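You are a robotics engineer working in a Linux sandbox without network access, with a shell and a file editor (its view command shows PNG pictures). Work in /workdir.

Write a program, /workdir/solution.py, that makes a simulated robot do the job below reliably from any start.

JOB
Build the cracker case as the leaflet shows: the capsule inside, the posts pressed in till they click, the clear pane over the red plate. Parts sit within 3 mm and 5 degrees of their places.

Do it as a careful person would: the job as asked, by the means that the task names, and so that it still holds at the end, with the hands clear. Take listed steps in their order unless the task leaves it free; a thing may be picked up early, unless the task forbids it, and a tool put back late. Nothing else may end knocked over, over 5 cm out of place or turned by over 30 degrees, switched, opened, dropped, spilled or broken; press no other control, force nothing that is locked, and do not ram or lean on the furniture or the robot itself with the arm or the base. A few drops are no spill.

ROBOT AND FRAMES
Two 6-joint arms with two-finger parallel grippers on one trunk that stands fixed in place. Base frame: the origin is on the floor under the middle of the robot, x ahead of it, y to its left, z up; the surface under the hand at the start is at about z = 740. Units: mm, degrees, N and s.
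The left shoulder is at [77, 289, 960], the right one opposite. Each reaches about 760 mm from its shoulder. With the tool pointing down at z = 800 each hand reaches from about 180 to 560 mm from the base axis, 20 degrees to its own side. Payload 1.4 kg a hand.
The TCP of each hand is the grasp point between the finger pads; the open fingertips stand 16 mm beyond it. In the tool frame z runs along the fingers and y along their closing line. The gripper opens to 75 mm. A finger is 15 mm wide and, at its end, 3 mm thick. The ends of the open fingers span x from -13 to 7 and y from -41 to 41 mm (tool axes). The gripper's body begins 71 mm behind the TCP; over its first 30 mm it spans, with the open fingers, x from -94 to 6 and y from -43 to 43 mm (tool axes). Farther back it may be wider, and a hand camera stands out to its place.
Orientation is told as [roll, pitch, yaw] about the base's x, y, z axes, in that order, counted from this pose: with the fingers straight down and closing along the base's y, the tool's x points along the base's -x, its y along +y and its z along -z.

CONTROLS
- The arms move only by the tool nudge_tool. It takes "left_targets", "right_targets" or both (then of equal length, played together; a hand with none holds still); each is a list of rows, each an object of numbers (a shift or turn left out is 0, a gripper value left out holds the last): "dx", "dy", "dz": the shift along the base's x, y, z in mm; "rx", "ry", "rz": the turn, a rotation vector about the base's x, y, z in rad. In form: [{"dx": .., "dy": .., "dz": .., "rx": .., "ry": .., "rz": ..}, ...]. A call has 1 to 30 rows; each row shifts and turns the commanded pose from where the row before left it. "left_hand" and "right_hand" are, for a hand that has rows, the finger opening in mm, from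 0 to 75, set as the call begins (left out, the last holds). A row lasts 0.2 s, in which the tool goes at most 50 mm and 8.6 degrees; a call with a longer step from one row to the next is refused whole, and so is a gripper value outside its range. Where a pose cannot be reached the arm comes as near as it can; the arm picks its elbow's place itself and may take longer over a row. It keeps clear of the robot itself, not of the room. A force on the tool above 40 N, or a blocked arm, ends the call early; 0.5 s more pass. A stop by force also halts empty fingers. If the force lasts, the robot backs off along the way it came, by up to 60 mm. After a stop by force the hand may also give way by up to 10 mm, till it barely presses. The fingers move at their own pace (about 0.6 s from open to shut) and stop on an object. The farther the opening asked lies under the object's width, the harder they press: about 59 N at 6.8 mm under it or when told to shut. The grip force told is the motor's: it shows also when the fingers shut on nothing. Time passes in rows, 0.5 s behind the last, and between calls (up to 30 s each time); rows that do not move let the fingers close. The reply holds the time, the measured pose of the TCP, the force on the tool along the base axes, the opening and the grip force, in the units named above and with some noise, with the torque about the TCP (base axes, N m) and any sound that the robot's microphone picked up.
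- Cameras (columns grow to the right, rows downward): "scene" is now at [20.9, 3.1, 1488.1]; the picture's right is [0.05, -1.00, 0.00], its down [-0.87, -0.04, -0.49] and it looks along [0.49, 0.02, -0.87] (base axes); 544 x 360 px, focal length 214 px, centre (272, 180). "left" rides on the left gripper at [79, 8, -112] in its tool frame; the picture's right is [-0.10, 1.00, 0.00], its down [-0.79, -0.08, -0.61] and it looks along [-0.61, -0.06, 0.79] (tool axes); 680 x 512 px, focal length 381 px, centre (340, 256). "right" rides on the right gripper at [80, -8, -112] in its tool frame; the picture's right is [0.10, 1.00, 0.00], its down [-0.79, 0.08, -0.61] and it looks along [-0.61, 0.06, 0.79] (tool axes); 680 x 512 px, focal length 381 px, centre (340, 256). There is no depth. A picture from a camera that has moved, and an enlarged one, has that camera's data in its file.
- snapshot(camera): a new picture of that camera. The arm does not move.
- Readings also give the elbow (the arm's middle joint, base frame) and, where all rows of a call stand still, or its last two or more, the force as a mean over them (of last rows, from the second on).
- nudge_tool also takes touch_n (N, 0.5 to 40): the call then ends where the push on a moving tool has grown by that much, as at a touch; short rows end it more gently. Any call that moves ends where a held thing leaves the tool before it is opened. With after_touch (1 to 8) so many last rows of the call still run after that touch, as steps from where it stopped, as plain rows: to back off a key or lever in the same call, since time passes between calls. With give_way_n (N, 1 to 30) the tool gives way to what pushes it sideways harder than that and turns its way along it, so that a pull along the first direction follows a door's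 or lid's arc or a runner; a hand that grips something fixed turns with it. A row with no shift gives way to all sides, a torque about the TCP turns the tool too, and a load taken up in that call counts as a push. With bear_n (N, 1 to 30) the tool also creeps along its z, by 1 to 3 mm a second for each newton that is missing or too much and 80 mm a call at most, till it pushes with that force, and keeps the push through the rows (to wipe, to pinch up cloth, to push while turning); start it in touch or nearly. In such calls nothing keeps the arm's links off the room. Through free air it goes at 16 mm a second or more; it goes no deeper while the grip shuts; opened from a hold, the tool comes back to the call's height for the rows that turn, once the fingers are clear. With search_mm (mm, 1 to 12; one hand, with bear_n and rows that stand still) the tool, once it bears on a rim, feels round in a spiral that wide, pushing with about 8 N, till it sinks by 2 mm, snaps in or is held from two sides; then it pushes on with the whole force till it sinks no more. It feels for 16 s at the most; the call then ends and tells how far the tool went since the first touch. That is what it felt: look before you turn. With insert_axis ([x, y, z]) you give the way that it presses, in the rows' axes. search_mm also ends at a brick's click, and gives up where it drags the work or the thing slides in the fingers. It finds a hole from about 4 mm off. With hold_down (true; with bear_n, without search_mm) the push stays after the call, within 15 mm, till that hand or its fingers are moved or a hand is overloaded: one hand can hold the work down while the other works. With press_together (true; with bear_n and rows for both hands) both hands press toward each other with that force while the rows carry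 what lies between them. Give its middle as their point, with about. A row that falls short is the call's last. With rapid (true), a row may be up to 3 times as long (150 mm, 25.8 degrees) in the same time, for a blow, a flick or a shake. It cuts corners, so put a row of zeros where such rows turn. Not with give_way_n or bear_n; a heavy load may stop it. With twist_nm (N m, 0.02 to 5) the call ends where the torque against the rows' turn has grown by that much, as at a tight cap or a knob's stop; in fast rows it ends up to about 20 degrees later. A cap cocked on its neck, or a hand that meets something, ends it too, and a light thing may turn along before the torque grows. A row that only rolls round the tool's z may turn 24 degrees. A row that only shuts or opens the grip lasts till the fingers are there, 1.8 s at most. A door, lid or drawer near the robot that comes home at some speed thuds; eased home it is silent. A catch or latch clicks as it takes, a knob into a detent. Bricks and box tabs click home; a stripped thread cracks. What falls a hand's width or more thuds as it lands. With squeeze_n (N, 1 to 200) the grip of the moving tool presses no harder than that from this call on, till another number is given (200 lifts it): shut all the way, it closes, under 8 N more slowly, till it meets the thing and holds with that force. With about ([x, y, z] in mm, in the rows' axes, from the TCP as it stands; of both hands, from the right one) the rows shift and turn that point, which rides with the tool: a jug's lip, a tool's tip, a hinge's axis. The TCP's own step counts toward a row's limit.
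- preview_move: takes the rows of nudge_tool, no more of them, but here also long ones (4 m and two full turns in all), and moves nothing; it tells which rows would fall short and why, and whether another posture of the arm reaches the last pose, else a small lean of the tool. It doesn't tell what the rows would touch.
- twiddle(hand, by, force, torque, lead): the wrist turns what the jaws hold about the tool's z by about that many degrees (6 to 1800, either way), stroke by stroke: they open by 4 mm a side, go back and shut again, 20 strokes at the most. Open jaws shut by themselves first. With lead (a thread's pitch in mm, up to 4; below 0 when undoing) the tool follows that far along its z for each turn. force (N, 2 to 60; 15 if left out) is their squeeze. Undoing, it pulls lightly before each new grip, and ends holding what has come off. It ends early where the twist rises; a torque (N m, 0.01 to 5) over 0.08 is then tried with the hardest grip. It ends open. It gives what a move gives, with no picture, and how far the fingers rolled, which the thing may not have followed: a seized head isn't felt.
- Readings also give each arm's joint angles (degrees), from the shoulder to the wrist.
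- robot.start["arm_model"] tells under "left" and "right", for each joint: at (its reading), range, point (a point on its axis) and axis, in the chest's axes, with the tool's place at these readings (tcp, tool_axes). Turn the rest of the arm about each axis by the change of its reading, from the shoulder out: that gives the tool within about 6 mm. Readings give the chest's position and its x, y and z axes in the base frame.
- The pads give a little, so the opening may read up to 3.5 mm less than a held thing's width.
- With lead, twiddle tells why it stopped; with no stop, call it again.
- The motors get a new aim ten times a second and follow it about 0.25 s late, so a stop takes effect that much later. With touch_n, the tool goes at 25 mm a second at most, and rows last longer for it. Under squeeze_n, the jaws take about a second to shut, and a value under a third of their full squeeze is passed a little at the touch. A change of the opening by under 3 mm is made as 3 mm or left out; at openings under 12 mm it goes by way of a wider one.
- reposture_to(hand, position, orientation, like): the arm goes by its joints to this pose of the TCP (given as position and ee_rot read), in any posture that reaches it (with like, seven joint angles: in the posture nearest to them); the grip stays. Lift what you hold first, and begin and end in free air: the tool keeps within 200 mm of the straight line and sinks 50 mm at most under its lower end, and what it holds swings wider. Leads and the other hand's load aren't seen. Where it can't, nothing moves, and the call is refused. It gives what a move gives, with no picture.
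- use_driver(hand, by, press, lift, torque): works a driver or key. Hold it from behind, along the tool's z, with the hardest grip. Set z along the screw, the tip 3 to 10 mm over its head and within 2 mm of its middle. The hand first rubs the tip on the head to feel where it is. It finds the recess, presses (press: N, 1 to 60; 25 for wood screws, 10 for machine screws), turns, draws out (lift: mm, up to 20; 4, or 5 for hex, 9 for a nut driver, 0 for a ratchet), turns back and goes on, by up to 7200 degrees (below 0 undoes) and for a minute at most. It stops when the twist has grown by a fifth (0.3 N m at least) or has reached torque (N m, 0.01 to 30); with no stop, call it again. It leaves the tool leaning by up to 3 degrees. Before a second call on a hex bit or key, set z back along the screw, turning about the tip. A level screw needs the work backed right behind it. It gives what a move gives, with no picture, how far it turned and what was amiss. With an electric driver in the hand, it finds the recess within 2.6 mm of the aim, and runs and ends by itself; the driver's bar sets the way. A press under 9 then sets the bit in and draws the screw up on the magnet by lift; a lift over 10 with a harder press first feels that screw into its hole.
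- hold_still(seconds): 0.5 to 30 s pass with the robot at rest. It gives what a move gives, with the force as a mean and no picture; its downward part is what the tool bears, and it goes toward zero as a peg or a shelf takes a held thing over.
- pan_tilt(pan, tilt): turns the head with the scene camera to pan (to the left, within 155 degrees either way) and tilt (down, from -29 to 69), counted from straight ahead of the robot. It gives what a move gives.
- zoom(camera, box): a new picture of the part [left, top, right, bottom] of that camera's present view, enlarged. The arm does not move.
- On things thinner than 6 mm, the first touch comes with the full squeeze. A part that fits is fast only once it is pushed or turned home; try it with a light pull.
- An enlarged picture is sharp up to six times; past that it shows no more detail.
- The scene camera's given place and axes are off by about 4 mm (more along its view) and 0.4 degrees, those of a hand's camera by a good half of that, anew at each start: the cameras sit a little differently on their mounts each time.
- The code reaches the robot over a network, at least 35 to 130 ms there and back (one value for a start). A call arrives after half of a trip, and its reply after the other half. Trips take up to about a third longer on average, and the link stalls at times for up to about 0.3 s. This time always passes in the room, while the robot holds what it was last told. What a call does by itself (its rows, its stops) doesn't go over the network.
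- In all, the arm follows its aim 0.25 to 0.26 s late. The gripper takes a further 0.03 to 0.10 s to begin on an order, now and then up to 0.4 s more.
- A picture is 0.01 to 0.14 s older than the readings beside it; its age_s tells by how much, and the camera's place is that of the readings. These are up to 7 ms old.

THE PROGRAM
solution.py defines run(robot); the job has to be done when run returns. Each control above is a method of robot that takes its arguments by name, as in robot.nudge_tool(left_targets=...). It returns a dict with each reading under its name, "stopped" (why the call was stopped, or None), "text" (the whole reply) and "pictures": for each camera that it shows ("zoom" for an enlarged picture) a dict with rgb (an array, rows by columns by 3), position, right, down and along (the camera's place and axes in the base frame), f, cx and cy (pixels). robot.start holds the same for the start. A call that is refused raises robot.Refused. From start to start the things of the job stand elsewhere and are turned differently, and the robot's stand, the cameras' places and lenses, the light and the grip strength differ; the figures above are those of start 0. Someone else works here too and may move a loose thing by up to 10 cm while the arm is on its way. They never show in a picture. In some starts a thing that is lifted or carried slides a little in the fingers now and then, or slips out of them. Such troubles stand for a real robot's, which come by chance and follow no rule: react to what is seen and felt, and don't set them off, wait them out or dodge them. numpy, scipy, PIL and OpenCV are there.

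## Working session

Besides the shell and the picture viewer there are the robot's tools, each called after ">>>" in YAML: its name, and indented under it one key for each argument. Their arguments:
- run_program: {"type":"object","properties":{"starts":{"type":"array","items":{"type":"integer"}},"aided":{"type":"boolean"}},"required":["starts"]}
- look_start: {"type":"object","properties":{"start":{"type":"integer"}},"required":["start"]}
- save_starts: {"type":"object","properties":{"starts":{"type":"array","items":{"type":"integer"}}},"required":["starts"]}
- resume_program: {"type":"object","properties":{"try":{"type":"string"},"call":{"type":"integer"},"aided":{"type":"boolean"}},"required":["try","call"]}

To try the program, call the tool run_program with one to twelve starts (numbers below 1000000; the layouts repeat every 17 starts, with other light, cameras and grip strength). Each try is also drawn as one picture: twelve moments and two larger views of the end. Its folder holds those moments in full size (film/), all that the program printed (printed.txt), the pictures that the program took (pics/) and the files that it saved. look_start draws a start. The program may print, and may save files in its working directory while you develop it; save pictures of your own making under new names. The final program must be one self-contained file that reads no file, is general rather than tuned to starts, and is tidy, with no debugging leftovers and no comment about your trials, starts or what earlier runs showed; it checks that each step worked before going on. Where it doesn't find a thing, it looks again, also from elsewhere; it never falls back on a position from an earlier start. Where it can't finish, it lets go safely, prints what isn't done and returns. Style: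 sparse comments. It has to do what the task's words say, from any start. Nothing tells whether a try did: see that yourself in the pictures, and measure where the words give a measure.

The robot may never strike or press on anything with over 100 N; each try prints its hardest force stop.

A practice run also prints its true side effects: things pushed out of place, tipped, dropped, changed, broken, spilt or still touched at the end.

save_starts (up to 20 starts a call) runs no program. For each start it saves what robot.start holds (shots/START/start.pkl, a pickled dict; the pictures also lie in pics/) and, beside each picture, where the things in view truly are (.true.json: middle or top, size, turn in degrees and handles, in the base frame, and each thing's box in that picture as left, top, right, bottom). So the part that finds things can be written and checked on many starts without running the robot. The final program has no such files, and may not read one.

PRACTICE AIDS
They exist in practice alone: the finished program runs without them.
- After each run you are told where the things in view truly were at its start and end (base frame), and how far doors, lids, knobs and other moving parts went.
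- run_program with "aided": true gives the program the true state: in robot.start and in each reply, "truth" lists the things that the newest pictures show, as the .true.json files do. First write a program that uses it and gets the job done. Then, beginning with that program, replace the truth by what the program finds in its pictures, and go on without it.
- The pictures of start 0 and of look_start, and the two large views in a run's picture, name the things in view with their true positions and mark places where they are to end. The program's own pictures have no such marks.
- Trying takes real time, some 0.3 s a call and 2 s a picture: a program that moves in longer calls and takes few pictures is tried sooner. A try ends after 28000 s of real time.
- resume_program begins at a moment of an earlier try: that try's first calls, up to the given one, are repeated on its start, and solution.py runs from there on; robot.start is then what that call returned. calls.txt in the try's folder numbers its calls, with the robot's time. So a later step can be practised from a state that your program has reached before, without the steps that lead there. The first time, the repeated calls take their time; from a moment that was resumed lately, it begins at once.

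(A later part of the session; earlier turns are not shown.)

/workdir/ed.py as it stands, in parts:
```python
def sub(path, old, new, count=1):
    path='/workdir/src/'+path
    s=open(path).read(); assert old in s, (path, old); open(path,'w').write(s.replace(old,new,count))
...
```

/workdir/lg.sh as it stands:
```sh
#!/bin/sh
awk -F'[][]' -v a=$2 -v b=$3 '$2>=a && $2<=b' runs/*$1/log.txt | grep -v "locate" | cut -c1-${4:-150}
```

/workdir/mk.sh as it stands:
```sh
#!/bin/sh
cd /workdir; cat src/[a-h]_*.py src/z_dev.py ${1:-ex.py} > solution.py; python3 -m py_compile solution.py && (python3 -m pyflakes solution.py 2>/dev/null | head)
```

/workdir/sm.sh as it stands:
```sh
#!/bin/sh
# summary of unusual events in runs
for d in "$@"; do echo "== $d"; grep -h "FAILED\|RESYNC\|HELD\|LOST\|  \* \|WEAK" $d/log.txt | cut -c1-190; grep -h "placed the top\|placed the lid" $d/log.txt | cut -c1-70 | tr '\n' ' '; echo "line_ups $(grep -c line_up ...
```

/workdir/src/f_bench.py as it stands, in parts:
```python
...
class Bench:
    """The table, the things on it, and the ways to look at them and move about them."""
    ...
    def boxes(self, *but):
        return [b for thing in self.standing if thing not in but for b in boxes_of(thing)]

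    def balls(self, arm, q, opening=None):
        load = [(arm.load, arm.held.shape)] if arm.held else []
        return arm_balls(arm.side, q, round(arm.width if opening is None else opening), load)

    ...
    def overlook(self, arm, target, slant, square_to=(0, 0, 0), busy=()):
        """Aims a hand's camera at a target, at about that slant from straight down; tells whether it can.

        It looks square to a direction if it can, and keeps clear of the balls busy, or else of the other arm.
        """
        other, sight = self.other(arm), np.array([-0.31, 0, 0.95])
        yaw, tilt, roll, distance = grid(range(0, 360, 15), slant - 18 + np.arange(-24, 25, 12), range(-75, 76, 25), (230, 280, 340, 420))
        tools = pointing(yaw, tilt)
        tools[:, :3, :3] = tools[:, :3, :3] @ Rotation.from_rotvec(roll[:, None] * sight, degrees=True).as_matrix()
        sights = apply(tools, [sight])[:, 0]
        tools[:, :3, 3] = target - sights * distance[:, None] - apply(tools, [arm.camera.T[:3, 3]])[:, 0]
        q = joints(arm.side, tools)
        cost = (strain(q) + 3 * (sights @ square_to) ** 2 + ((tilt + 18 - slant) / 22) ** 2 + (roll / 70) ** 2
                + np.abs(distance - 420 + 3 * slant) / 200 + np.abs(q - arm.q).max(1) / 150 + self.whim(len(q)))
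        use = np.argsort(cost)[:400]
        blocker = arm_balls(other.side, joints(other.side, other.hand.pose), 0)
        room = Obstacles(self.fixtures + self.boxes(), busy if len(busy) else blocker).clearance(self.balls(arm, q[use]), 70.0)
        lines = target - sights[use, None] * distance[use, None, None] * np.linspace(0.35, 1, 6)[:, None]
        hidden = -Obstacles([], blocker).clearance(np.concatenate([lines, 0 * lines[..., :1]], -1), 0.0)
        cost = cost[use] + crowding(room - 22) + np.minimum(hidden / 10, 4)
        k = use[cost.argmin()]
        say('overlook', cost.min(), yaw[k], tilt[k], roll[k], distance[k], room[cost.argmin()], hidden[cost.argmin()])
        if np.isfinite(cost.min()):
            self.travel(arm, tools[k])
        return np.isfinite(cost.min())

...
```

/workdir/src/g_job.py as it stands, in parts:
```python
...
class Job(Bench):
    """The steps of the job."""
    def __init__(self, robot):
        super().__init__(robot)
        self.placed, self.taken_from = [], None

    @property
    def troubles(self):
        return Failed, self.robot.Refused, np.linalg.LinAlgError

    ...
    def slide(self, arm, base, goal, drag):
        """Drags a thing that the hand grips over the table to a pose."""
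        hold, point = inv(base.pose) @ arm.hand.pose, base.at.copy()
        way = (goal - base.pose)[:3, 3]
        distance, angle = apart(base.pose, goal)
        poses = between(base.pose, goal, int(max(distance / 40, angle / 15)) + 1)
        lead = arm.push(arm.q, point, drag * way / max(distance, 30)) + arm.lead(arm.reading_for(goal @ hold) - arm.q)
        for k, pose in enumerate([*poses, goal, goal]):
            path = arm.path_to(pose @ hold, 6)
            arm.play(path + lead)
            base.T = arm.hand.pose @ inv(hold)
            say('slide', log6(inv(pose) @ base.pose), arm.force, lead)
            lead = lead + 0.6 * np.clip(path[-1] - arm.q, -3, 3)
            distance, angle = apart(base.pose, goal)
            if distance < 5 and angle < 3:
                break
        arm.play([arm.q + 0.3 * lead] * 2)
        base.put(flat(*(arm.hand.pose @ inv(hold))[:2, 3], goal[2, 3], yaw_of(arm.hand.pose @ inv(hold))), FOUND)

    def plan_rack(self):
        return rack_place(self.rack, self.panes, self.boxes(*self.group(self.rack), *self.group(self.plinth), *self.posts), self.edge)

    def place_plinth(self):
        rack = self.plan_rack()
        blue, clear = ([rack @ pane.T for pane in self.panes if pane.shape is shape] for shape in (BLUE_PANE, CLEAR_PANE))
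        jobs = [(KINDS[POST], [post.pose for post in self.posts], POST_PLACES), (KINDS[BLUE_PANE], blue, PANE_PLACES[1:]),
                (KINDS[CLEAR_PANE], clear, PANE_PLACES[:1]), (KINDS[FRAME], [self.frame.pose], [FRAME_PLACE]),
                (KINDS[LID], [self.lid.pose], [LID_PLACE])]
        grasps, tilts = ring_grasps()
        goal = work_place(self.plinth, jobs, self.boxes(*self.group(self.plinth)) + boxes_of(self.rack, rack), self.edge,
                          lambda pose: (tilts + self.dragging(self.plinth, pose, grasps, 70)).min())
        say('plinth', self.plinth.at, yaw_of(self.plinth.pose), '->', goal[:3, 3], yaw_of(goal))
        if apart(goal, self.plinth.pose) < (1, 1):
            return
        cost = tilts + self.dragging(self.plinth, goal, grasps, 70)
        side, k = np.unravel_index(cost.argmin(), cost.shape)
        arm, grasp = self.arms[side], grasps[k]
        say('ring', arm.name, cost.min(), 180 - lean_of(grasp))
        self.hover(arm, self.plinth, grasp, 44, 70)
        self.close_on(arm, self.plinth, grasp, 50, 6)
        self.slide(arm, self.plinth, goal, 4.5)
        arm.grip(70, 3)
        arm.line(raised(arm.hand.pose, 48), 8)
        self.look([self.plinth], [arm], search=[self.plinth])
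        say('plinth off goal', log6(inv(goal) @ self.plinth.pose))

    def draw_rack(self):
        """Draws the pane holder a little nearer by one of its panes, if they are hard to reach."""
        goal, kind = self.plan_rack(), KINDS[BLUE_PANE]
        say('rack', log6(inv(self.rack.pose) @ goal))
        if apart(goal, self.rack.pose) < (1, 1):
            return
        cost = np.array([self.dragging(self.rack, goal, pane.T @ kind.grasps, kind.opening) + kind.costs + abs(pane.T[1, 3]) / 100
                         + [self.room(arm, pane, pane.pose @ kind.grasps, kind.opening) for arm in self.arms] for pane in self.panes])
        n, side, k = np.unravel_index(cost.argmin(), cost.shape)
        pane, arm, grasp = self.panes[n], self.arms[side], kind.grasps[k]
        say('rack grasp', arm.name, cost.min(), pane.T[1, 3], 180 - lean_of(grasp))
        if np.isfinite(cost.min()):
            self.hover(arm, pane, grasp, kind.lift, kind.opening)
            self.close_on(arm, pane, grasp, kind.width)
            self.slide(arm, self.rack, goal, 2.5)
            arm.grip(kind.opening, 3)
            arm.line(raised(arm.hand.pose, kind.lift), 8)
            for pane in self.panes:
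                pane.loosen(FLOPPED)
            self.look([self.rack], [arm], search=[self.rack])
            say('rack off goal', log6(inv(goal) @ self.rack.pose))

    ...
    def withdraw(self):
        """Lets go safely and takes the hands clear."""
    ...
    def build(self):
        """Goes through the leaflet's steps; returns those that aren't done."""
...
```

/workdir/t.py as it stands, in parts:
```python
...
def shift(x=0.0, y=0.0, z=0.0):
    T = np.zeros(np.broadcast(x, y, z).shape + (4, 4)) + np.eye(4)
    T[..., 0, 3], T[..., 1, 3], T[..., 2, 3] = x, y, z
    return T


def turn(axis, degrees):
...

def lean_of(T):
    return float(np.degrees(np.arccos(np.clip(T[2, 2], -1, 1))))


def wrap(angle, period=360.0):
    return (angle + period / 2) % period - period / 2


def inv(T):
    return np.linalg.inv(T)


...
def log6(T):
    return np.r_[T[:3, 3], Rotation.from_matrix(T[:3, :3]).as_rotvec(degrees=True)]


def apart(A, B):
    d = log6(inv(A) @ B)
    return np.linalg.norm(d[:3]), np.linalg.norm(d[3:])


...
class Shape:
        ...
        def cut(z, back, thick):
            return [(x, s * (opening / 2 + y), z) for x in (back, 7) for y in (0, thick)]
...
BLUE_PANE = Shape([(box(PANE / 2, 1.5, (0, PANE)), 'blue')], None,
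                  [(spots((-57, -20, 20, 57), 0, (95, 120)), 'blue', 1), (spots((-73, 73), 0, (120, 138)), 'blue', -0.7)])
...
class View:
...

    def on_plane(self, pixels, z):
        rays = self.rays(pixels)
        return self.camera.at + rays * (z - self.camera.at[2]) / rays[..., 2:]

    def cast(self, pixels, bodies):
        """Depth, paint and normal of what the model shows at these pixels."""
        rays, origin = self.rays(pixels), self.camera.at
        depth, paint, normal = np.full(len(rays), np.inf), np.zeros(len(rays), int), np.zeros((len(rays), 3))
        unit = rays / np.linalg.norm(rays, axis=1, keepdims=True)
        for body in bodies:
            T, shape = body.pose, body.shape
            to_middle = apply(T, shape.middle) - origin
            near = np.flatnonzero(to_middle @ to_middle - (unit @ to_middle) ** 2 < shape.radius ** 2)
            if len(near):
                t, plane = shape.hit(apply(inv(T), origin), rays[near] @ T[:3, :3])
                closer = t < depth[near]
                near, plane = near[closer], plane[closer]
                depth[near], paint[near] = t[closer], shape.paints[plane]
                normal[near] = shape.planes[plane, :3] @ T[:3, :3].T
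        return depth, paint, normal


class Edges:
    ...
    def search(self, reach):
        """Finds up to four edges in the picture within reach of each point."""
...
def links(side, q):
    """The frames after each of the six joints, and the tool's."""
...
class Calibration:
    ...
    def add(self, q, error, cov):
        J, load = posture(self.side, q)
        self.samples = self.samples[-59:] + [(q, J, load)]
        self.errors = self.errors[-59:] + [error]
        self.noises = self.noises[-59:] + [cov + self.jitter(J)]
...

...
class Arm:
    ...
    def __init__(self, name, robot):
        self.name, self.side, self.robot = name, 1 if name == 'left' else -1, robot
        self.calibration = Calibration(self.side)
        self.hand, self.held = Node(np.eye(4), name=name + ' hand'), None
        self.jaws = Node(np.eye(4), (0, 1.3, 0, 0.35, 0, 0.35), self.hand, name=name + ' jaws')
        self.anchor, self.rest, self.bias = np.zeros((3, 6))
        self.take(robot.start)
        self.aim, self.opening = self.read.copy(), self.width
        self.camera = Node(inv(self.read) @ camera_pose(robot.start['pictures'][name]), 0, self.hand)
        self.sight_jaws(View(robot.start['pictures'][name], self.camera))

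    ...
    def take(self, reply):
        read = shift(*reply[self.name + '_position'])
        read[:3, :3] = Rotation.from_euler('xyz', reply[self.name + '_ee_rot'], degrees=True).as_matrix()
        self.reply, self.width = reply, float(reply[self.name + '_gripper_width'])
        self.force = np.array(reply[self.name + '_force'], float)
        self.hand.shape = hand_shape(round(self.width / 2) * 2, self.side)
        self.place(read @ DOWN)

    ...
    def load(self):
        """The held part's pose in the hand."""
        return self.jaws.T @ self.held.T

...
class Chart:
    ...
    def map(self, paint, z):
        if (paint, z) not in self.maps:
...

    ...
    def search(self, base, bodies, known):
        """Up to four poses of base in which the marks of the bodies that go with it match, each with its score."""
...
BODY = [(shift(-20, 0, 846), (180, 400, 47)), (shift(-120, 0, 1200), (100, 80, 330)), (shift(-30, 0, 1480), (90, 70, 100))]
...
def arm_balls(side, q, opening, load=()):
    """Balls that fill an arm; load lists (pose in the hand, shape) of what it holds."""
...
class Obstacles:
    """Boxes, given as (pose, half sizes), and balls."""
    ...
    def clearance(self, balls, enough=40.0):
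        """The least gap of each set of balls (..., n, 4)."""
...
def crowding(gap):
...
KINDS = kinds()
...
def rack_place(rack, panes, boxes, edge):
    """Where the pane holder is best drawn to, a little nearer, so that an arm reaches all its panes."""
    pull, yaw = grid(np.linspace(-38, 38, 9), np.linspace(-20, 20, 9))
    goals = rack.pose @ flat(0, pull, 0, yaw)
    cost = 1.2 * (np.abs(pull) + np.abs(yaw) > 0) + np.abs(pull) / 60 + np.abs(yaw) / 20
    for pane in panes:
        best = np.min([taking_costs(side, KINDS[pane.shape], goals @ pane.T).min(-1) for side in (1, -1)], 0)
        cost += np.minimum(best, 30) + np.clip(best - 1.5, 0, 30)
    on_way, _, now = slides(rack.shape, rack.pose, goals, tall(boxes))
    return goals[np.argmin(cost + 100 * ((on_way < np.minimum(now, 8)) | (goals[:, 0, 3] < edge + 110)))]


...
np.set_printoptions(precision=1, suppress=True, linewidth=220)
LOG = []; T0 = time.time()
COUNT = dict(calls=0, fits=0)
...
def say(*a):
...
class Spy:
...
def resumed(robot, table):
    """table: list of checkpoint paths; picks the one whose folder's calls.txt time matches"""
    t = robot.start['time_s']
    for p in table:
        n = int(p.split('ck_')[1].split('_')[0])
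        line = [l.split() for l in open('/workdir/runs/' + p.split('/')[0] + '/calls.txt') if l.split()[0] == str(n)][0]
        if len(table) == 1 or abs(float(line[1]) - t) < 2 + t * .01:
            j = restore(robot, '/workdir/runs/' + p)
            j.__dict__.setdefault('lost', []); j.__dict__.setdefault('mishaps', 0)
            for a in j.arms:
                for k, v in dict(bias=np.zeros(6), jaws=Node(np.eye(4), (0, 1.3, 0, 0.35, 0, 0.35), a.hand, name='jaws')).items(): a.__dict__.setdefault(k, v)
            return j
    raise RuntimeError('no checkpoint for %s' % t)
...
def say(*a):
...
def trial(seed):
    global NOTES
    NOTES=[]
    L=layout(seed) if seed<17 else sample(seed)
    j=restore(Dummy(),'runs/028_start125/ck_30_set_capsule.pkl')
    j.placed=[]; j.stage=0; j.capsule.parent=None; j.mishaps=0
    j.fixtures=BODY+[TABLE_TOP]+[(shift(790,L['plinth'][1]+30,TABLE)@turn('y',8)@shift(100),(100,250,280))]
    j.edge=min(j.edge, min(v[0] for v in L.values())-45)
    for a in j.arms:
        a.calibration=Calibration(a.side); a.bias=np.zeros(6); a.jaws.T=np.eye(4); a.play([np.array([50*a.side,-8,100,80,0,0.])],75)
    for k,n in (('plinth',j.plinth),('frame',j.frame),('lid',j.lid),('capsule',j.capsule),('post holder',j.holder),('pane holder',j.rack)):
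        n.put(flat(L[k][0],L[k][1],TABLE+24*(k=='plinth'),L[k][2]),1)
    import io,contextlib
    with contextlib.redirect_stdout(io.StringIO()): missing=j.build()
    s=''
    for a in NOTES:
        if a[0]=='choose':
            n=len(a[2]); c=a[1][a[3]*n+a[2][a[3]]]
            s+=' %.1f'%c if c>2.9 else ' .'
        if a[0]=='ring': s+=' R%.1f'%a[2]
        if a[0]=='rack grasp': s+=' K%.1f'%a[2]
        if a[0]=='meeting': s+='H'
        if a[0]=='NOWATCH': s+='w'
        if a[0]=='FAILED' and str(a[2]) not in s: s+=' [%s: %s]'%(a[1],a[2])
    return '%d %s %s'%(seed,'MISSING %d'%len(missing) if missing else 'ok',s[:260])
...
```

```bash
cd /workdir && ./sm.sh runs/033_* | cut -c1-200; grep -h "rack off goal" runs/03[03]_*/log.txt | cut -d' ' -f5- | tr '\n' ' '
```

```text
== runs/033_start128
[311] placed the top frame [ 0.2  0.2  0.3  0.2  0.1 -0.1] [338] placed the lid [-1.  -0.7  1.7 -0.1  0.1  0.1] line_ups 21 entered 7 ends 20 press 4
== runs/033_start129
[341] RESYNC left [ 0.3 -0.5  0.8 -0.1  0.2 -0. ] [ 0.  -0.  -1.1  0.5 -0.4 -0.3]
[310] placed the top frame [ 1.1  0.3  0.4  0.4 -0.6  0.7] [338] placed the lid [-0.1  1.   0.4 -0.   0.3 -0.3] line_ups 19 entered 7 ends 20 press 4
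== runs/033_start130
[296] placed the top frame [ 0.   0.6  0.3  0.  -0.1  0.1] [321] placed the lid [-0.9  0.9  1.3  0.1 -0.2  0.2] line_ups 17 entered 7 ends 20 press 4
== runs/033_start131
[321] placed the top frame [-0.   0.4  0.4 -0.   0.2  0.6] [349] placed the lid [-0.4  0.3  1.  -0.3  0.   1.2] line_ups 22 entered 7 ends 21 press 4
== runs/033_start133
[320] placed the top frame [ 0.6  0.3 -0.   0.1  0.   0.1] [345] placed the lid [0.4 0.2 1.  0.1 0.  0.2] line_ups 22 entered 7 ends 20 press 4
== runs/033_start134
[233] WEAK the clear pane 0.3558662340496413
[233] WEAK the clear pane 0.4065902773479209
[288] placed the top frame [-0.5  0.6  0.3 -0.  -0.  -0. ] [312] placed the lid [ 0.7 -0.2  1.3  0.2 -0.   0.1] line_ups 18 entered 7 ends 20 press 4
== runs/033_start135
[12] WEAK the capsule 0.02944451511358956
[12] WEAK the capsule 0.028444932757449484
[12] FAILED set_capsule the capsule is not seen where it was
[111] RESYNC left [-1.9  0.2  3.7 -0.7 -4.  -3.4] [-0.  -0.2  0.  -0.3  0.2 -0. ]
[318] placed the top frame [ 1.  -0.2  0.2  0.1 -0.   0. ] [343] placed the lid [ 0.8 -0.2  0.8  0.1 -0.1  0.5] line_ups 20 entered 7 ends 20 press 4
== runs/033_start136
[306] placed the top frame [-0.4  0.3  0.1  0.3 -0.   0.1] [329] placed the lid [-0.7 -0.2  1.   0.2 -0.   0.1] line_ups 20 entered 7 ends 20 press 4
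== runs/033_start144
[211] RESYNC right [-0.3  1.6 -2.1  1.   0.6  0.6] [ 0.1 -0.3  0.1 -0.2 -0.2 -0.2]
[249] WEAK the clear pane 0.39173572362097775
[249] WEAK the clear pane 0.42119191615957746
[286] WEAK the top frame 0.0144149009383842
[286] WEAK the top frame 0.07144968730718311
[286] FAILED set_cover the top frame is not seen where it was
[320] placed the top frame [-0.7 -0.3 -0.3  0.1 -0.1  0.1] [349] placed the lid [ 0.8  1.1  0.9 -0.1 -0.2  0.1] line_ups 21 entered 7 ends 20 press 4
== runs/033_start149
[275] WEAK the clear pane 0.48955215128118956
[334] placed the top frame [-0.1  0.4  0.5  0.1  0.   0.1] [358] placed the lid [ 0.9 -0.   1.2  0.1  0.   0.1] line_ups 25 entered 9 ends 20 press 4
== runs/033_start156
[339] placed the top frame [-0.7  0.3  0.3  0.3  0.1  0.3] [367] placed the lid [-0.  -0.1  1.2  0.3  0.1 -0. ] line_ups 29 entered 7 ends 21 press 4
== runs/033_start193
[260] WEAK the clear pane 0.4098183012919868
[315] placed the top frame [-0.5  0.3 -0.1  0.   0.1 -0. ] [340] placed the lid [-0.  -1.2  0.7 -0.1  0.2 -0.2] line_ups 22 entered 8 ends 20 press 4
[-1.5 -3.8  0.  -0.7 -0.2  0.5] [ 0.7 -5.9  0.4 -0.1  0.2  1.3] [-1.6 -3.4 -0.3  0.  -0.  -1.8] [ 6.  -4.7 -0.  -0.2  0.   0.4] [-1.9 -1.9  0.3  0.2  0.1  2.1] [ 2.  -2.4  0.2 -0.1  0.1  0.1] [ 3.  -0.1  0.3 -0.2  0.2  0.4] [ 1.  -2.7  0.3 -0.1  0.  -0.1] [ 0.9 -3.9  0.  -0.1 -0.  -1.7] [ 2.3 -0.1 -0.1  0.  -0.  -2.1] [-6.7 -6.4 -0.1  0.  -0.1 -0.4] [ 2.  -0.1 -0.  -0.   0.1 -0.4] [ 1.9 -2.3  0.   0.1 -0.   0.9] [ 7.4 -4.4  0.3  0.1  0.   0. ] [-2.1 -2.8  0.1 -0.1  0.   2.5] [ 0.9 -7.9  0.1 -0.1  0.   0.5] [ 2.9 -0.6 -0.  -0.1  0.   0.5] 
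```

View /workdir/runs/033_start128/film.png

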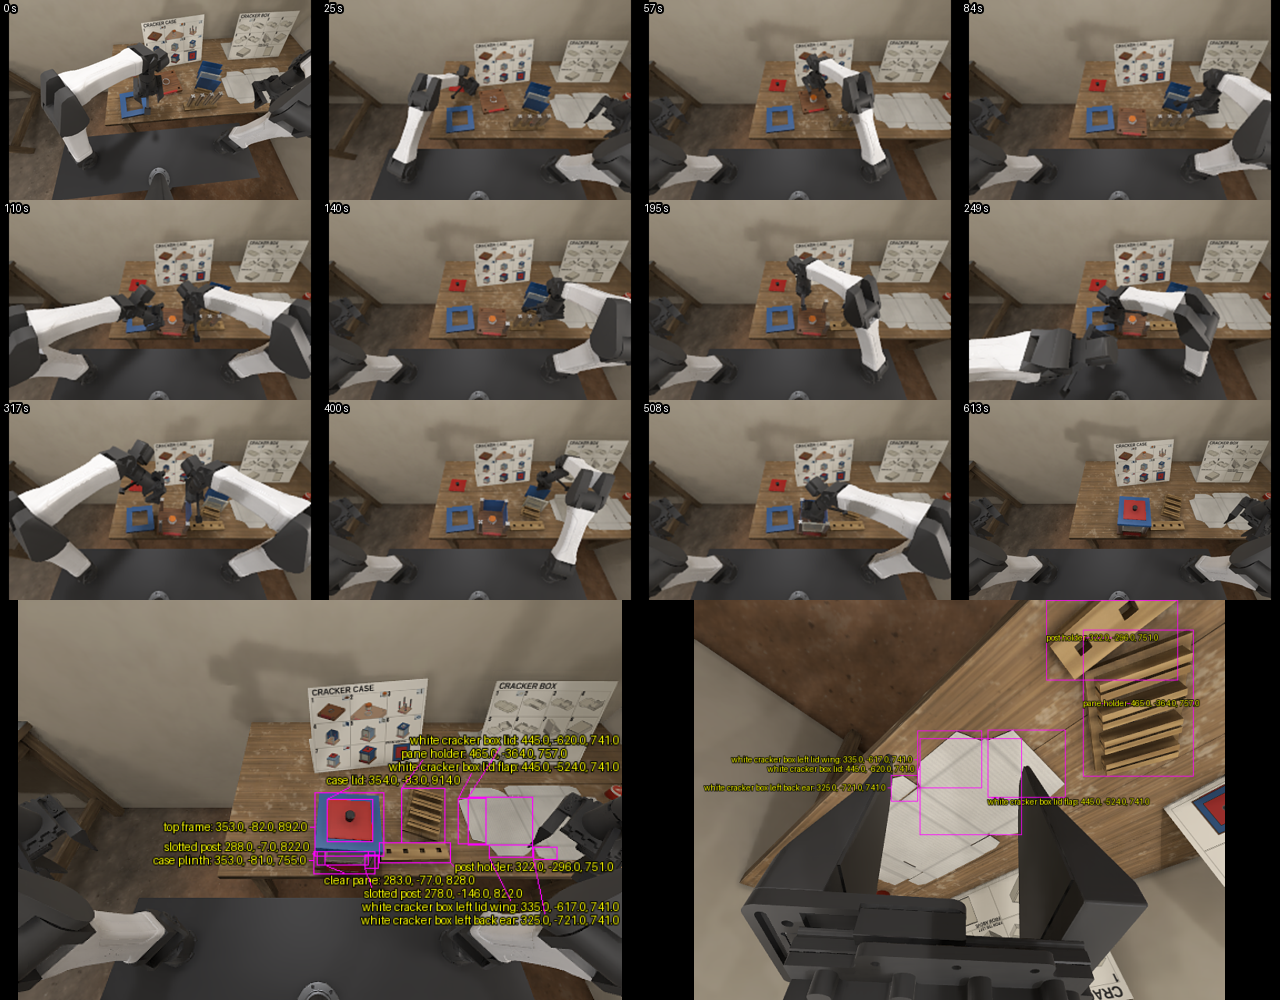

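```bash
cd /workdir && cat > off.py <<'E'
for d,c in (('033_start135',111),('032_start119',119),('033_start144',211),('033_start129',341)):
    L=pickle.load(open('runs/'+d+'/log.pkl','rb'))
    last={}
    for e in L:
        if e[0]=='play':
            if e[-1]==c:
                side=1 if e[1]=='left' else -1
                T=links(side,e[5])[6]; Tt=links(side,e[4])[6]
                print(d,e[1],'q0',e[2],'told',e[4],'q',e[5],'F',e[6],'tcp',T[:3,3],'told tcp',Tt[:3,3])
                o=last['right' if side==1 else 'left']
                a=arm_balls(side,e[5],44); b=arm_balls(-side,o,20)
                g=cdist(a[:,:3],b[:,:3])-a[:,3:]-b[:,3]; i,j=np.unravel_index(g.argmin(),g.shape)
                print('   other arm gap',g.min(),a[i],b[j],'body gaps',[float(Obstacles([x]).clearance(a,300.)) for x in BODY])
                print('   frames',[f[:3,3] for f in links(side,e[5])[2:5]])
            last[e[1]]=e[5]
E
cat src/[a-h]_*.py src/z_dev.py off.py > t.py; python3 t.py; ./lg.sh 033_start135 108 114; grep -h "RESYNC" runs/02[5-9]*/log.txt runs/030*/log.txt | cut -c1-100
```

```text
033_start135 left q0 [ 49.3  -8.3 101.   78.3  -1.4  -2.1] told [ 29.9  -6.8 135.8  74.1 -42.1 -34.1] q [ 31.7  -7.  132.1  74.8 -38.1 -30.8] F [ 0.5  0.2  0.6 -0.   0.   0. ] tcp [200.8 287.1 937.5] told tcp [192.7 268.7 932.1]
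   other arm gap 84.73718490534448 [207.  291.  994.3  14. ] [ 197.4  172.9 1011.4   21. ] body gaps [37.32218551635742, 176.7020263671875, 225.78701782226562]
   frames [array([  49.7,  293.6, 1222. ]), array([ 249.5,  417.2, 1130.3]), array([ 228.2,  404. , 1060.7])]
032_start119 left q0 [49.8 -7.  99.9 79.1 -1.4 -2.1] told [ 13.  -16.5 142.4  55.6 -50.6 -33.4] q [ 16.1 -15.8 138.7  57.4 -45.9 -30.1] F [ 1.   1.5  0.7  0.1  0.1 -0. ] tcp [230.3 240.9 925.8] told tcp [218.7 220.6 921. ]
   other arm gap 94.10293082681142 [260.7 240.4 998.1  14. ] [ 273.2  113.5 1018.1   21. ] body gaps [60.46160888671875, 159.85060119628906, 211.2713623046875]
   frames [array([  10.3,  285.6, 1214.1]), array([ 239.1,  351.8, 1131.1]), array([ 238.7,  351.7, 1057.1])]
033_start144 right q0 [ 32.2   1.3 116.9  42.  -13.3 -33.8] told [-10.1  58.7  37.9  78.   47.8  83.6] q [-9.8 57.  40.  77.  47.2 83.1] F [-2.8  1.4  0.2 -0.1  0.1  0. ] tcp [ 578.  -295.9  915.3] told tcp [ 580.3 -297.2  911.5]
   other arm gap 541.1491610103774 [ 187.1 -322.  1030.8   48. ] [  59.6  299.6 1088.4   48. ] body gaps [92.4398193359375, 270.55450439453125, 300.0]
   frames [array([ 297.9, -341.2, 1103.8]), array([ 544.7, -383.9, 1133.6]), array([ 552.4, -385.2, 1060.1])]
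033_start129 left q0 [-43.5  37.   63.6  45.8 -26.  -31.5] told [53.  -5.4 98.9 81.1 -3.4 -3.1] q [52.7 -4.9 98.1 81.2 -3.6 -3.1] F [ 1.8  1.6  1.3  0.  -0.  -0.1] tcp [ 202.8  474.3 1026. ] told tcp [ 199.7  473.2 1024.8]
   other arm gap 362.769130284574 [  61.8  302.3 1159.3   48. ] [ 215.2  -99.8 1124.6   21. ] body gaps [142.57894897460938, 183.66769409179688, 211.86666870117188]
   frames [array([  58.5,  298. , 1223. ]), array([ 208.6,  495.3, 1269.3]), array([ 213. ,  501.1, 1195.6])]
[108] width 19.4
[110] overlook 5.592343368575829 300.0 30.0 -75.0 340.0 28.00347076456781 -0.0
[111] RESYNC left [-1.9  0.2  3.7 -0.7 -4.  -3.4] [-0.  -0.2  0.  -0.3  0.2 -0. ]
[114] fit 71 0.5s  plin:0.89/0.91 post:0.91/0.94 <left hand 9.4mm 0.9d>
[200] RESYNC left [ 0.3  3.1 -5.1  2.7 -0.6 -0.4] [ 0.  -0.2 -0.1 -0.1 -0.   0.1]
[240] RESYNC left [  0.9   0.7   6.3   0.7 -12.   -7.8] [-0.1 -0.  -0.3  0.  -0.1 -0.1]
[305] RESYNC left [-0.1  1.4 -1.7  0.  -0.3 -0.1] [ 0.1 -0.4 -0.6 -0.1 -0.4  0.2]
[245] RESYNC right [-0.2  1.5 -2.2  0.8  0.3  0.5] [-0.  -0.4 -0.2 -0.2 -0.2  0.2]
[259] RESYNC left [  0.7   0.4   7.1  -0.2 -12.7  -7.3] [-0.2 -0.4 -0.  -0.3  0.   0.1]
[197] RESYNC right [-0.1  2.  -2.2  1.3  0.5  0. ] [-0.  -0.6  0.4 -0.5 -0.   0. ]
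[178] RESYNC left [ 0.5 -0.7  0.5  8.8  1.2 -2.5] [-0.1 -0.4  0.3 -0.9  0.1 -0.2]
[193] RESYNC left [-0.2 -1.3 -2.3 -1.   3.2 -1.6] [-0.1 -0.4  0.3 -0.9  0.1 -0.2]
[197] RESYNC left [ 0.3 -1.6 -0.1  6.8 -0.8 -0.1] [-0.1 -0.4  0.3 -0.9  0.1 -0.2]
[202] RESYNC left [ 0.2 -1.3 -1.2  7.1 -2.2 -0.5] [-0.1 -0.4  0.3 -0.9  0.1 -0.2]
[216] RESYNC left [-0.1  0.6 -1.5 -4.9 -1.8  1.3] [-0.1 -0.4  0.3 -0.9  0.1 -0.2]
[219] RESYNC left [ 0.6 -1.4 -0.   4.1  2.2 -2.7] [-0.1 -0.4  0.3 -0.9  0.1 -0.2]
[236] RESYNC left [-0.4 -1.  -1.9 -3.7 -4.6  1.8] [-0.1 -0.4  0.3 -0.9  0.1 -0.2]
[239] RESYNC left [ 0.8 -1.6  0.1  4.2  1.8 -2.7] [-0.1 -0.4  0.3 -0.9  0.1 -0.2]
[256] RESYNC left [-0.3 -0.3 -2.6 -5.5 -4.1  1.7] [-0.1 -0.4  0.3 -0.9  0.1 -0.2]
[259] RESYNC left [ 0.6 -0.9 -0.5  4.7  2.  -2.7] [-0.1 -0.4  0.3 -0.9  0.1 -0.2]
[265] RESYNC left [-0.6  1.5 -0.6  1.1 -3.   1.7] [-0.1 -0.4  0.3 -0.9  0.1 -0.2]
[153] RESYNC right [-0.4  0.1  1.1 -1.9  0.2  0.1] [-0.  -0.1 -0.5  0.3  0.1 -0.1]
```

```bash
cd /workdir && for f in $(grep -l "LOST\|left the tool\|slipped" runs/0[123]*/log.txt); do echo "== $f"; grep -n "take \|left the tool\|LOST\|slipped" $f | grep -B1 -A1 "left the tool\|slipped" | cut -c1-140 | head -6; done
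```

```text
== runs/023_start43/log.txt
206:[272] take the lid left tilt 32 [ 0.  0. 32.] place [  0.    0.  131.5   0.    0.   90. ]
211:[282]   * nudge_tool stopped in row 8 (left hand): the held thing left the tool; the commanded pose is now the measured one []
212:[283] FAILED set_cover the left arm was stopped: stopped in row 8 (left hand): the held thing left the tool; the commanded pose is now t
213:[284] LOST the lid [573.4 107.2 899.4]
== runs/025_start83/log.txt
244:[282] take the lid left tilt 16 [ 0.  0. 32.] place [  0.    0.  131.5  -0.   -0.  -90. ]
249:[292]   * nudge_tool stopped in row 6 (left hand): the held thing left the tool; the commanded pose is now the measured one []
250:[293] FAILED set_cover the left arm was stopped: stopped in row 6 (left hand): the held thing left the tool; the commanded pose is now t
251:[294] LOST the lid [482.1 136.6 884.6]
== runs/026_start83/log.txt
2:[282] take the lid left tilt 16 [ 0.  0. 32.] place [  0.    0.  131.5  -0.   -0.  -90. ]
7:[293]   * nudge_tool stopped in row 6 (left hand): the held thing left the tool; the commanded pose is now the measured one []
8:[294] FAILED set_cover the left arm was stopped: stopped in row 6 (left hand): the held thing left the tool; the commanded pose is now the
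9:[295] LOST the lid [489.5 138.4 880.6]
== runs/030_start126/log.txt
235:[277] take the lid left tilt 32 [ 0.  0. 32.] place [  0.    0.  131.5   0.    0.    0. ]
240:[287]   * nudge_tool stopped in row 10 (left hand): the held thing left the tool; the commanded pose is now the measured one []
241:[288] FAILED set_cover the left arm was stopped: stopped in row 10 (left hand): the held thing left the tool; the commanded pose is now 
242:[289] LOST the lid [503.9  82.5 909.3]
== runs/030_start132/log.txt
237:[275] take the top frame left tilt 10 [ 0. 68. 23.] place [  0.    0.  118.5   0.    0.    0. ]
241:[282]   * nudge_tool stopped in row 6 (left hand): the held thing left the tool; the commanded pose is now the measured one []
242:[283] FAILED set_cover the left arm was stopped: stopped in row 6 (left hand): the held thing left the tool; the commanded pose is now t
243:[284] LOST the top frame [378.  298.3 774.9]
== runs/032_start119/log.txt
170:[301] take the top frame left tilt 10 [-68.   0.  23.] place [  0.    0.  118.5   0.    0.    0. ]
174:[308]   * nudge_tool stopped in row 6 (left hand): the held thing left the tool; the commanded pose is now the measured one []
175:[309] FAILED set_cover the left arm was stopped: stopped in row 6 (left hand): the held thing left the tool; the commanded pose is now t
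176:[310] LOST the top frame [369.  223.3 861.7]
```

```bash
cd /workdir && python3 - <<'E'
from ed import *
sub('e_plan.py','np.linspace(-38, 38, 9)','np.linspace(-35, 35, 9)')
sub('g_job.py','''        self.placed, self.taken_from = [], None
''','''        self.placed, self.taken_from, self.rack_goal = [], None, None
''')
sub('g_job.py','''        goal, kind = self.plan_rack(), KINDS[BLUE_PANE]
        say('rack', log6(inv(self.rack.pose) @ goal))
        if apart(goal, self.rack.pose) < (1, 1):
            return
''','''        if self.rack_goal is None:
            self.rack_goal = self.plan_rack()
        goal, kind = self.rack_goal, KINDS[BLUE_PANE]
        say('rack', log6(inv(self.rack.pose) @ goal))
        if np.less(apart(goal, self.rack.pose), (8, 4)).all():
            return
''')
sub('g_job.py','''        if apart(goal, self.plinth.pose) < (1, 1):
''','''        if np.allclose(goal, self.plinth.pose):
''')
sub('g_job.py','return Failed, self.robot.Refused, np.linalg.LinAlgError','return Failed, self.robot.Refused, ValueError')
sub('f_bench.py','''        room = Obstacles(self.fixtures + self.boxes(), busy if len(busy) else blocker).clearance(self.balls(arm, q[use]), 70.0)
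''','''        boxes = self.fixtures + self.boxes() + [(pose, np.add(half, 28)) for pose, half in BODY]
        room = Obstacles(boxes, busy if len(busy) else blocker).clearance(self.balls(arm, q[use]), 70.0)
''')
sub('c_arm.py','''        self.force = np.array(reply[self.name + '_force'], float)
''','''        self.force = np.array(reply[self.name + '_force'], float)  # DEV
''')
sub('z_dev.py',"j.__dict__.setdefault('lost', []);","j.__dict__.setdefault('lost', []); j.__dict__.setdefault('rack_goal', None);")
s=open('plan_sim.py').read().replace("j.placed=[]; j.stage=0;","j.placed=[]; j.stage=0; j.rack_goal=None;"); open('plan_sim.py','w').write(s)
E
cat > final.py <<'E'
import glob,re
s=''.join(open(f).read() for f in sorted(glob.glob('/workdir/src/[a-g]_*.py')))
s='\n'.join(l for l in s.split('\n') if not re.search(r'\bsay\(',l) and not l.endswith('# DEV'))
s=s.replace(", name=name + ' hand'","").replace(", name=name + ' jaws'","")
open('/workdir/final_solution.py','w').write(s)
E
python3 final.py; python3 -m pyflakes final_solution.py; wc final_solution.py
python3 - <<'E'
import ast,re,collections
s=open('/workdir/final_solution.py').read(); t=ast.parse(s)
loads=collections.Counter(); stores=set()
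for n in ast.walk(t):
    if isinstance(n,ast.Name): (loads.update([n.id]) if isinstance(n.ctx,ast.Load) else stores.add(n.id))
    elif isinstance(n,ast.Attribute): (loads.update([n.attr]) if isinstance(n.ctx,ast.Load) else stores.add(n.attr))
    elif isinstance(n,(ast.FunctionDef,ast.ClassDef)): stores.add(n.name)
print('unused',[x for x in stores if not loads[x]])
for f in ast.walk(t):
    if isinstance(f,ast.FunctionDef):
        L={n.id for n in ast.walk(f) if isinstance(n,ast.Name) and isinstance(n.ctx,ast.Load)}
        S={n.id for n in ast.walk(f) if isinstance(n,ast.Name) and isinstance(n.ctx,ast.Store)}|{a.arg for a in f.args.args}
        if S-L-{'_','self'}: print(f.name,S-L-{'_','self'})
print(max(map(len,s.split('\n'))), sum(len(l)>120 for l in s.split('\n')))
E
cat src/[a-h]_*.py src/z_dev.py plan_sim.py > t.py; OMP_NUM_THREADS=1 python3 t.py "range(17)"
```

```text
 1907 11602 94777 final_solution.py
unused ['_', 'lean_of', '__len__', 'on_plane', 'run']
slide {'k'}
139 42
0 ok  . R3.6 . . . . K1.6 . . . . . .
1 ok  . R1.2 .w . . . . . 3.9 . . .
2 ok  . R1.0 .w . . . K1.8 . 2.9 . . . .
3 ok  . R2.2 . . . . K1.7 . 3.3 5.2 . . .
4 ok  3.1 R0.9 . . . . K1.6 . . . . . .
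5 ok  . R1.3 . . . . . . . . . .
6 ok  . R0.8 . . . . K1.4 . 3.5 3.9 5.0 . .
7 ok  . R0.9 . . . . . . . . . .
8 ok  2.9 R1.3 . . . . K2.3 . . 5.7 . . .
9 ok  3.1 R1.8 . . . . K1.3 . . . . . .
10 ok  . R2.2 . . . . K1.6 . . . . . .
11 ok  . . . . .w . . 4.6 . . .
12 ok  . R3.6 . . . . K1.7 . . 3.0 . . .
13 ok  . R0.9 . . . .w K2.0 . 3.5 4.1 . . .
14 ok  . R1.6 . . . . K1.7 . . . . . .
15 ok  . R1.8 . . . . . . . . . .
16 ok  . R0.9 . .w . . . . 3.0 . . .
python3.13: No module named pyflakes
```

```bash
cd /workdir && python3 - <<'E'
from ed import *
sub('f_bench.py','''        use = np.argsort(cost)[:400]
''','''        use = np.argsort(cost)[:800]
''')
sub('f_bench.py','''        boxes = self.fixtures + self.boxes() + [(pose, np.add(half, 28)) for pose, half in BODY]
        room = Obstacles(boxes, busy if len(busy) else blocker).clearance(self.balls(arm, q[use]), 70.0)
''','''        balls = self.balls(arm, q[use])
        room = Obstacles(self.fixtures + self.boxes(), busy if len(busy) else blocker).clearance(balls, 70.0)
''')
sub('f_bench.py','''        cost = cost[use] + crowding(room - 22) + np.minimum(hidden / 10, 4)
''','''        cost = cost[use] + crowding(room - 22) + np.minimum(hidden / 10, 4) - Obstacles(BODY).clearance(balls, 60.0) / 6
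''')
sub('f_bench.py',"room[cost.argmin()], hidden[cost.argmin()])","room[cost.argmin()], hidden[cost.argmin()], Obstacles(BODY).clearance(balls[cost.argmin()], 99.0))")
cut('b_vision.py','    def on_plane(','    def cast(','')
cut('a_geometry.py','def lean_of(','def wrap(','')
s=open('src/z_dev.py').read().replace("LOG = []; T0","def lean_of(T): return float(np.degrees(np.arccos(np.clip(T[2, 2], -1, 1))))\nLOG = []; T0"); open('src/z_dev.py','w').write(s)
sub('g_job.py','for k, pose in enumerate([*poses, goal, goal]):','for pose in [*poses, goal, goal]:')
s=open('plan_sim.py').read().replace("        if a[0]=='meeting'","        if a[0]=='overlook' and (a[-1]<55 or a[1]>-4): s+=' o%.0f/%.0f'%(a[1]+10,a[-1])\n        if a[0]=='meeting'"); open('plan_sim.py','w').write(s)
E
cat src/[a-h]_*.py src/z_dev.py plan_sim.py > t.py; OMP_NUM_THREADS=1 python3 t.py "range(17)"
```

```text
0 ok  . R3.6 . . . . K1.6 . . . . . .
1 ok  . R1.2 . . . . . . 3.9 . . .
2 ok  . R1.0 . . . . K1.8 . 2.9 . . . .
3 ok  . R2.2 . . . . K1.7 . 3.3 5.2 . . .
4 ok  3.1 R0.9 . . . . K1.6 . . . . . .
5 ok  . R1.3 . . . . . . . . . .
6 ok  . R0.8 . . . . K1.4 . 3.5 3.9 5.0 . .
7 ok  . R0.9 . . . . . . . . . .
8 ok  2.9 R1.3 . . . . K2.3 . . 5.7 . . .
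9 ok  3.1 R1.8 . . . . K1.3 . . . . . .
10 ok  . R2.2 . . . . K1.6 . . . . . .
11 ok  . . . . . . . 4.6 . . .
12 ok  . R3.6 . . . . K1.7 . . 3.0 . . .
13 ok  . R0.9 . . . . K2.0 . 3.5 4.1 . . .
14 ok  . R1.6 . . . . K1.7 . . . . . .
15 ok  . R1.8 . . . . . . . . . .
16 ok  . R0.9 . . . . . . 3.0 . . .
```

```bash
cd /workdir && ls runs/033_start136/*.pkl runs/033_start129/*.pkl | tr '\n' ' ' && CK=$(cd runs; ls 033_start136/ck_*place_plinth.pkl) && cat > inj.py <<E

def run(robot):
    robot = Spy(robot)
    j = resumed(robot, ['$CK'])
    def watch(self, worker, pose, end):
        return [worker, None]
    Bench.watch = watch
    print(j.build()); j.withdraw()
    pickle.dump(LOG, open('log.pkl', 'wb'))
E
./mk.sh inj.py
```

```text
runs/033_start129/ck_114_set_post.pkl runs/033_start129/ck_136_set_post.pkl runs/033_start129/ck_151_draw_rack.pkl runs/033_start129/ck_182_set_pane.pkl runs/033_start129/ck_216_set_pane.pkl runs/033_start129/ck_254_set_pane.pkl runs/033_start129/ck_286_set_pane.pkl runs/033_start129/ck_28_set_capsule.pkl runs/033_start129/ck_310_set_cover.pkl runs/033_start129/ck_338_set_cover.pkl runs/033_start129/ck_42_place_plinth.pkl runs/033_start129/ck_67_set_post.pkl runs/033_start129/ck_89_set_post.pkl runs/033_start129/log.pkl runs/033_start136/ck_109_set_post.pkl runs/033_start136/ck_139_set_post.pkl runs/033_start136/ck_153_draw_rack.pkl runs/033_start136/ck_184_set_pane.pkl runs/033_start136/ck_216_set_pane.pkl runs/033_start136/ck_251_set_pane.pkl runs/033_start136/ck_284_set_pane.pkl runs/033_start136/ck_306_set_cover.pkl runs/033_start136/ck_30_set_capsule.pkl runs/033_start136/ck_329_set_cover.pkl runs/033_start136/ck_46_place_plinth.pkl runs/033_start136/ck_64_set_post.pkl runs/033_start136/ck_83_set_post.pkl runs/033_start136/log.pkl 
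```

>>> resume_program:
  try: "033_start136"
  call: 46

```text
start 136: the program ran to its end; ended at 483 s after 286 calls; force stops 0; side effects: none; picture: runs/034_start136/film.png
truly, at the start (base frame, mm): case plinth middle [524.0, -29.0, 755.0], turned 154.0 degrees; blue pane middle [576.0, -266.0, 814.0], turned -85.0 degrees; blue pane middle [441.0, -277.0, 814.0], turned -85.0 degrees; blue pane middle [531.0, -270.0, 814.0], turned -85.0 degrees; clear pane middle [486.0, -273.0, 814.0], turned -85.0 degrees; drying capsule middle [311.0, -65.0, 756.0], turned 99.0 degrees; top frame middle [399.0, 218.0, 750.0], turned 164.0 degrees; case lid middle [654.0, 306.0, 758.0], turned -67.0 degrees; slotted post middle [353.0, -143.0, 820.0], turned -98.0 degrees; slotted post middle [346.0, -195.0, 820.0], turned -98.0 degrees; slotted post middle [339.0, -246.0, 820.0], turned -98.0 degrees; slotted post middle [331.0, -298.0, 820.0], turned -98.0 degrees; post holder middle [342.0, -221.0, 751.0], turned -98.0 degrees; pane holder middle [508.0, -272.0, 757.0], turned -85.0 degrees; white cracker box lid flap middle [445.0, -424.0, 741.0], turned to 0.0 degrees (shut 90.0, open 0.0); white cracker box left lid wing middle [335.0, -517.0, 741.0], turned to 0.0 degrees (shut 90.0, open 0.0)
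truly, at the end (base frame, mm): case plinth middle [349.0, -10.0, 755.0], turned 174.0 degrees; blue pane middle [279.0, -5.0, 828.0], turned -96.0 degrees; top frame middle [349.0, -11.0, 892.0], turned 175.0 degrees; case lid middle [349.0, -11.0, 914.0], turned -96.0 degrees; slotted post middle [273.0, -74.0, 822.0], turned -95.0 degrees; slotted post middle [286.0, 66.0, 822.0], turned -95.0 degrees; white cracker box left lid wing middle [335.0, -517.0, 741.0], turned to 0.0 degrees (shut 90.0, open 0.0); white cracker box left back ear middle [325.0, -621.0, 741.0], turned to 0.0 degrees (shut 90.0, open 0.0); white cracker box lid flap middle [445.0, -424.0, 741.0], turned to 0.0 degrees (shut 90.0, open 0.0); white cracker box lid middle [445.0, -520.0, 741.0], turned to 0.0 degrees (shut 90.0, open 0.0); post holder middle [342.0, -221.0, 751.0], turned -98.0 degrees; white cracker box left side middle [324.0, -727.0, 741.0], turned to 0.0 degrees (shut 90.0, open 0.0); white cracker box back wall middle [445.0, -621.0, 741.0], turned to -0.0 degrees (shut 90.0, open 0.0); pane holder middle [471.0, -277.0, 757.0], turned -100.0 degrees
truly, parts that move: white cracker box lid flap turns from 90 (shut) to 0 (open) degrees: 0 at the start, 0 to 0 on the way, 0 at the end; white cracker box left lid wing turns from 90 (shut) to 0 (open) degrees: 0 at the start, 0 to 0 on the way, 0 at the end; white cracker box lid turns from 90 (shut) to 0 (open) degrees: 0 at the start, 0 to 0 on the way, 0 at the end; white cracker box right lid wing turns from 90 (shut) to 0 (open) degrees: 0 at the start, 0 to 0 on the way, 0 at the end; white cracker box left back ear turns from 90 (shut) to 0 (open) degrees: 0 at the start, 0 to 0 on the way, 0 at the end; white cracker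 box left side turns from 90 (shut) to 0 (open) degrees: 0 at the start, 0 to 0 on the way, 0 at the end; white cracker box back wall turns from 90 (shut) to 0 (open) degrees: -0 at the start, -0 to -0 on the way, -0 at the end
[]
```

```bash
cd /workdir && ./sm.sh runs/034_* | cut -c1-200; grep -h "entered\|placed" runs/034_*/log.txt | cut -c1-90
```

```text
== runs/034_start136
[304] placed the top frame [ 0.2  0.2  0.3  0.1 -0.1  0.1] [327] placed the lid [-0.5 -0.5  1.3  0.1 -0.1  0.2] line_ups 20 entered 6 ends 22 press 4
[60] entered 2.474328804418633 [0.7 0.3 7. ]
[80] entered 1.238901871408757 [-2.  -1.2  7.2]
[107] entered 1.1353985942711233 [-1.9 -2.8  4.3]
[132] entered 0.49191016999100157 [-0.4 -0.7  4.9]
[180] placed a blue pane [ 0.4 -0.2  0.2  0.   0.  -0.1]
[210] placed a blue pane [-0.1 -0.1  0.2  0.2 -0.   0.1]
[239] placed a blue pane [ 0.4  0.2  0.   0.   0.  -0.1]
[278] placed the clear pane [ 0.1 -0.4  0.4  0.2  0.  -0. ]
[299] entered -0.04287676435285448 [ 1.  -1.8  3. ]
[304] placed the top frame [ 0.2  0.2  0.3  0.1 -0.1  0.1]
[322] entered 1.4957803840026145 [ 0.  -0.5  2.7]
[327] placed the lid [-0.5 -0.5  1.3  0.1 -0.1  0.2]
```

```bash
cd /workdir && cat > inj.py <<'E'

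def run(robot):
    robot = Spy(robot)
    j = resumed(robot, ['033_start136/ck_46_place_plinth.pkl'])
    done = set()
    def bump(node, key, x, y, yaw):
        if key not in done:
            done.add(key); say('FAILED-INJECT', key)
            node.T = shift(x, y) @ node.T @ turn('z', yaw)
    _take = Job.take
    def take(self, parts, places):
        n = len(self.placed)
        if n == 1: bump(self.holder, 'holder', 30, -70, 15)
        if n == 4: bump(self.holder, 'holder last', -20, 52, -5)
        if n == 5: bump(self.rack, 'rack', -40, 60, 10)
        if n == 8: bump(self.rack, 'rack last', -45, 0, 0)
        r = _take(self, parts, places)
        if n == 2: bump(self.plinth, 'plinth post', 60, 50, 10)
        if n == 6: bump(self.plinth, 'plinth pane', 20, -70, -15)
        if n == 9: bump(self.plinth, 'plinth frame', 70, 0, 20)
        if n == 10: bump(self.plinth, 'plinth lid', 0, 25, 5)
        return r
    Job.take = take
    print(j.build()); j.withdraw()
    pickle.dump(LOG, open('log.pkl', 'wb'))
E
./mk.sh inj.py
```

```text
(no output)
```

>>> resume_program:
  try: "033_start136"
  call: 46

```text
start 136: the program ran to its end; ended at 859 s after 447 calls; force stops 0; side effects: none; picture: runs/035_start136/film.png
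truly, at the start (base frame, mm): case plinth middle [524.0, -29.0, 755.0], turned 154.0 degrees; blue pane middle [576.0, -266.0, 814.0], turned -85.0 degrees; blue pane middle [441.0, -277.0, 814.0], turned -85.0 degrees; blue pane middle [531.0, -270.0, 814.0], turned -85.0 degrees; clear pane middle [486.0, -273.0, 814.0], turned -85.0 degrees; drying capsule middle [311.0, -65.0, 756.0], turned 99.0 degrees; top frame middle [399.0, 218.0, 750.0], turned 164.0 degrees; case lid middle [654.0, 306.0, 758.0], turned -67.0 degrees; slotted post middle [353.0, -143.0, 820.0], turned -98.0 degrees; slotted post middle [346.0, -195.0, 820.0], turned -98.0 degrees; slotted post middle [339.0, -246.0, 820.0], turned -98.0 degrees; slotted post middle [331.0, -298.0, 820.0], turned -98.0 degrees; post holder middle [342.0, -221.0, 751.0], turned -98.0 degrees; pane holder middle [508.0, -272.0, 757.0], turned -85.0 degrees; white cracker box lid flap middle [445.0, -424.0, 741.0], turned to 0.0 degrees (shut 90.0, open 0.0); white cracker box left lid wing middle [335.0, -517.0, 741.0], turned to 0.0 degrees (shut 90.0, open 0.0)
truly, at the end (base frame, mm): case plinth middle [349.0, -10.0, 755.0], turned 174.0 degrees; blue pane middle [419.0, -17.0, 828.0], turned 84.0 degrees; blue pane middle [279.0, -3.0, 828.0], turned 84.0 degrees; drying capsule middle [349.0, -11.0, 780.0], turned 112.0 degrees; top frame middle [349.0, -10.0, 892.0], turned 174.0 degrees; case lid middle [349.0, -11.0, 914.0], turned -96.0 degrees; slotted post middle [272.0, -73.0, 822.0], turned -95.0 degrees; slotted post middle [426.0, 52.0, 822.0], turned -95.0 degrees; slotted post middle [286.0, 66.0, 822.0], turned -95.0 degrees; white cracker box left lid wing middle [335.0, -517.0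, 741.0], turned to 0.0 degrees (shut 90.0, open 0.0); white cracker box left back ear middle [325.0, -621.0, 741.0], turned to 0.0 degrees (shut 90.0, open 0.0); white cracker box lid flap middle [445.0, -424.0, 741.0], turned to 0.0 degrees (shut 90.0, open 0.0); white cracker box lid middle [445.0, -520.0, 741.0], turned to 0.0 degrees (shut 90.0, open 0.0); post holder middle [340.0, -221.0, 751.0], turned -99.0 degrees; white cracker box back wall middle [445.0, -621.0, 741.0], turned to -0.0 degrees (shut 90.0, open 0.0); white cracker box left side middle [324.0, -727.0, 741.0], turned to 0.0 degrees (shut 90.0, open 0.0)
truly, parts that move: white cracker box lid flap turns from 90 (shut) to 0 (open) degrees: 0 at the start, 0 to 0 on the way, 0 at the end; white cracker box left lid wing turns from 90 (shut) to 0 (open) degrees: 0 at the start, 0 to 0 on the way, 0 at the end; white cracker box left back ear turns from 90 (shut) to 0 (open) degrees: 0 at the start, 0 to 0 on the way, 0 at the end; white cracker box back wall turns from 90 (shut) to 0 (open) degrees: -0 at the start, -0 to -0 on the way, -0 at the end; white cracker box right back ear turns from 90 (shut) to 0 (open) degrees: 0 at the start, 0 to 0 on the way, 0 at the end; white cracker box left side turns from 90 (shut) to 0 (open) degrees: 0 at the start, 0 to 0 on the way, 0 at the end; white cracker box lid turns from 90 (shut) to 0 (open) degrees: 0 at the start, 0 to 0 on the way, 0 at the end; white cracker box right lid wing turns from 90 (shut) to 0 (open) degrees: 0 at the start, 0 to 0 on the way, 0 at the end
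Mishap: a post is not seen where it was
Mishap: the plinth is not seen where it was
Mishap: a post is not seen where it was
Mishap: a blue pane is not seen where it was
Mishap: the plinth is not seen where it was
Mishap: the clear pane is not seen where it was
Mishap: the clear pane is not seen where it was
Mishap: the clear pane is not seen where it was
Mishap: the plinth is not seen where it was
Mishap: the plinth is not seen where it was
[]
```

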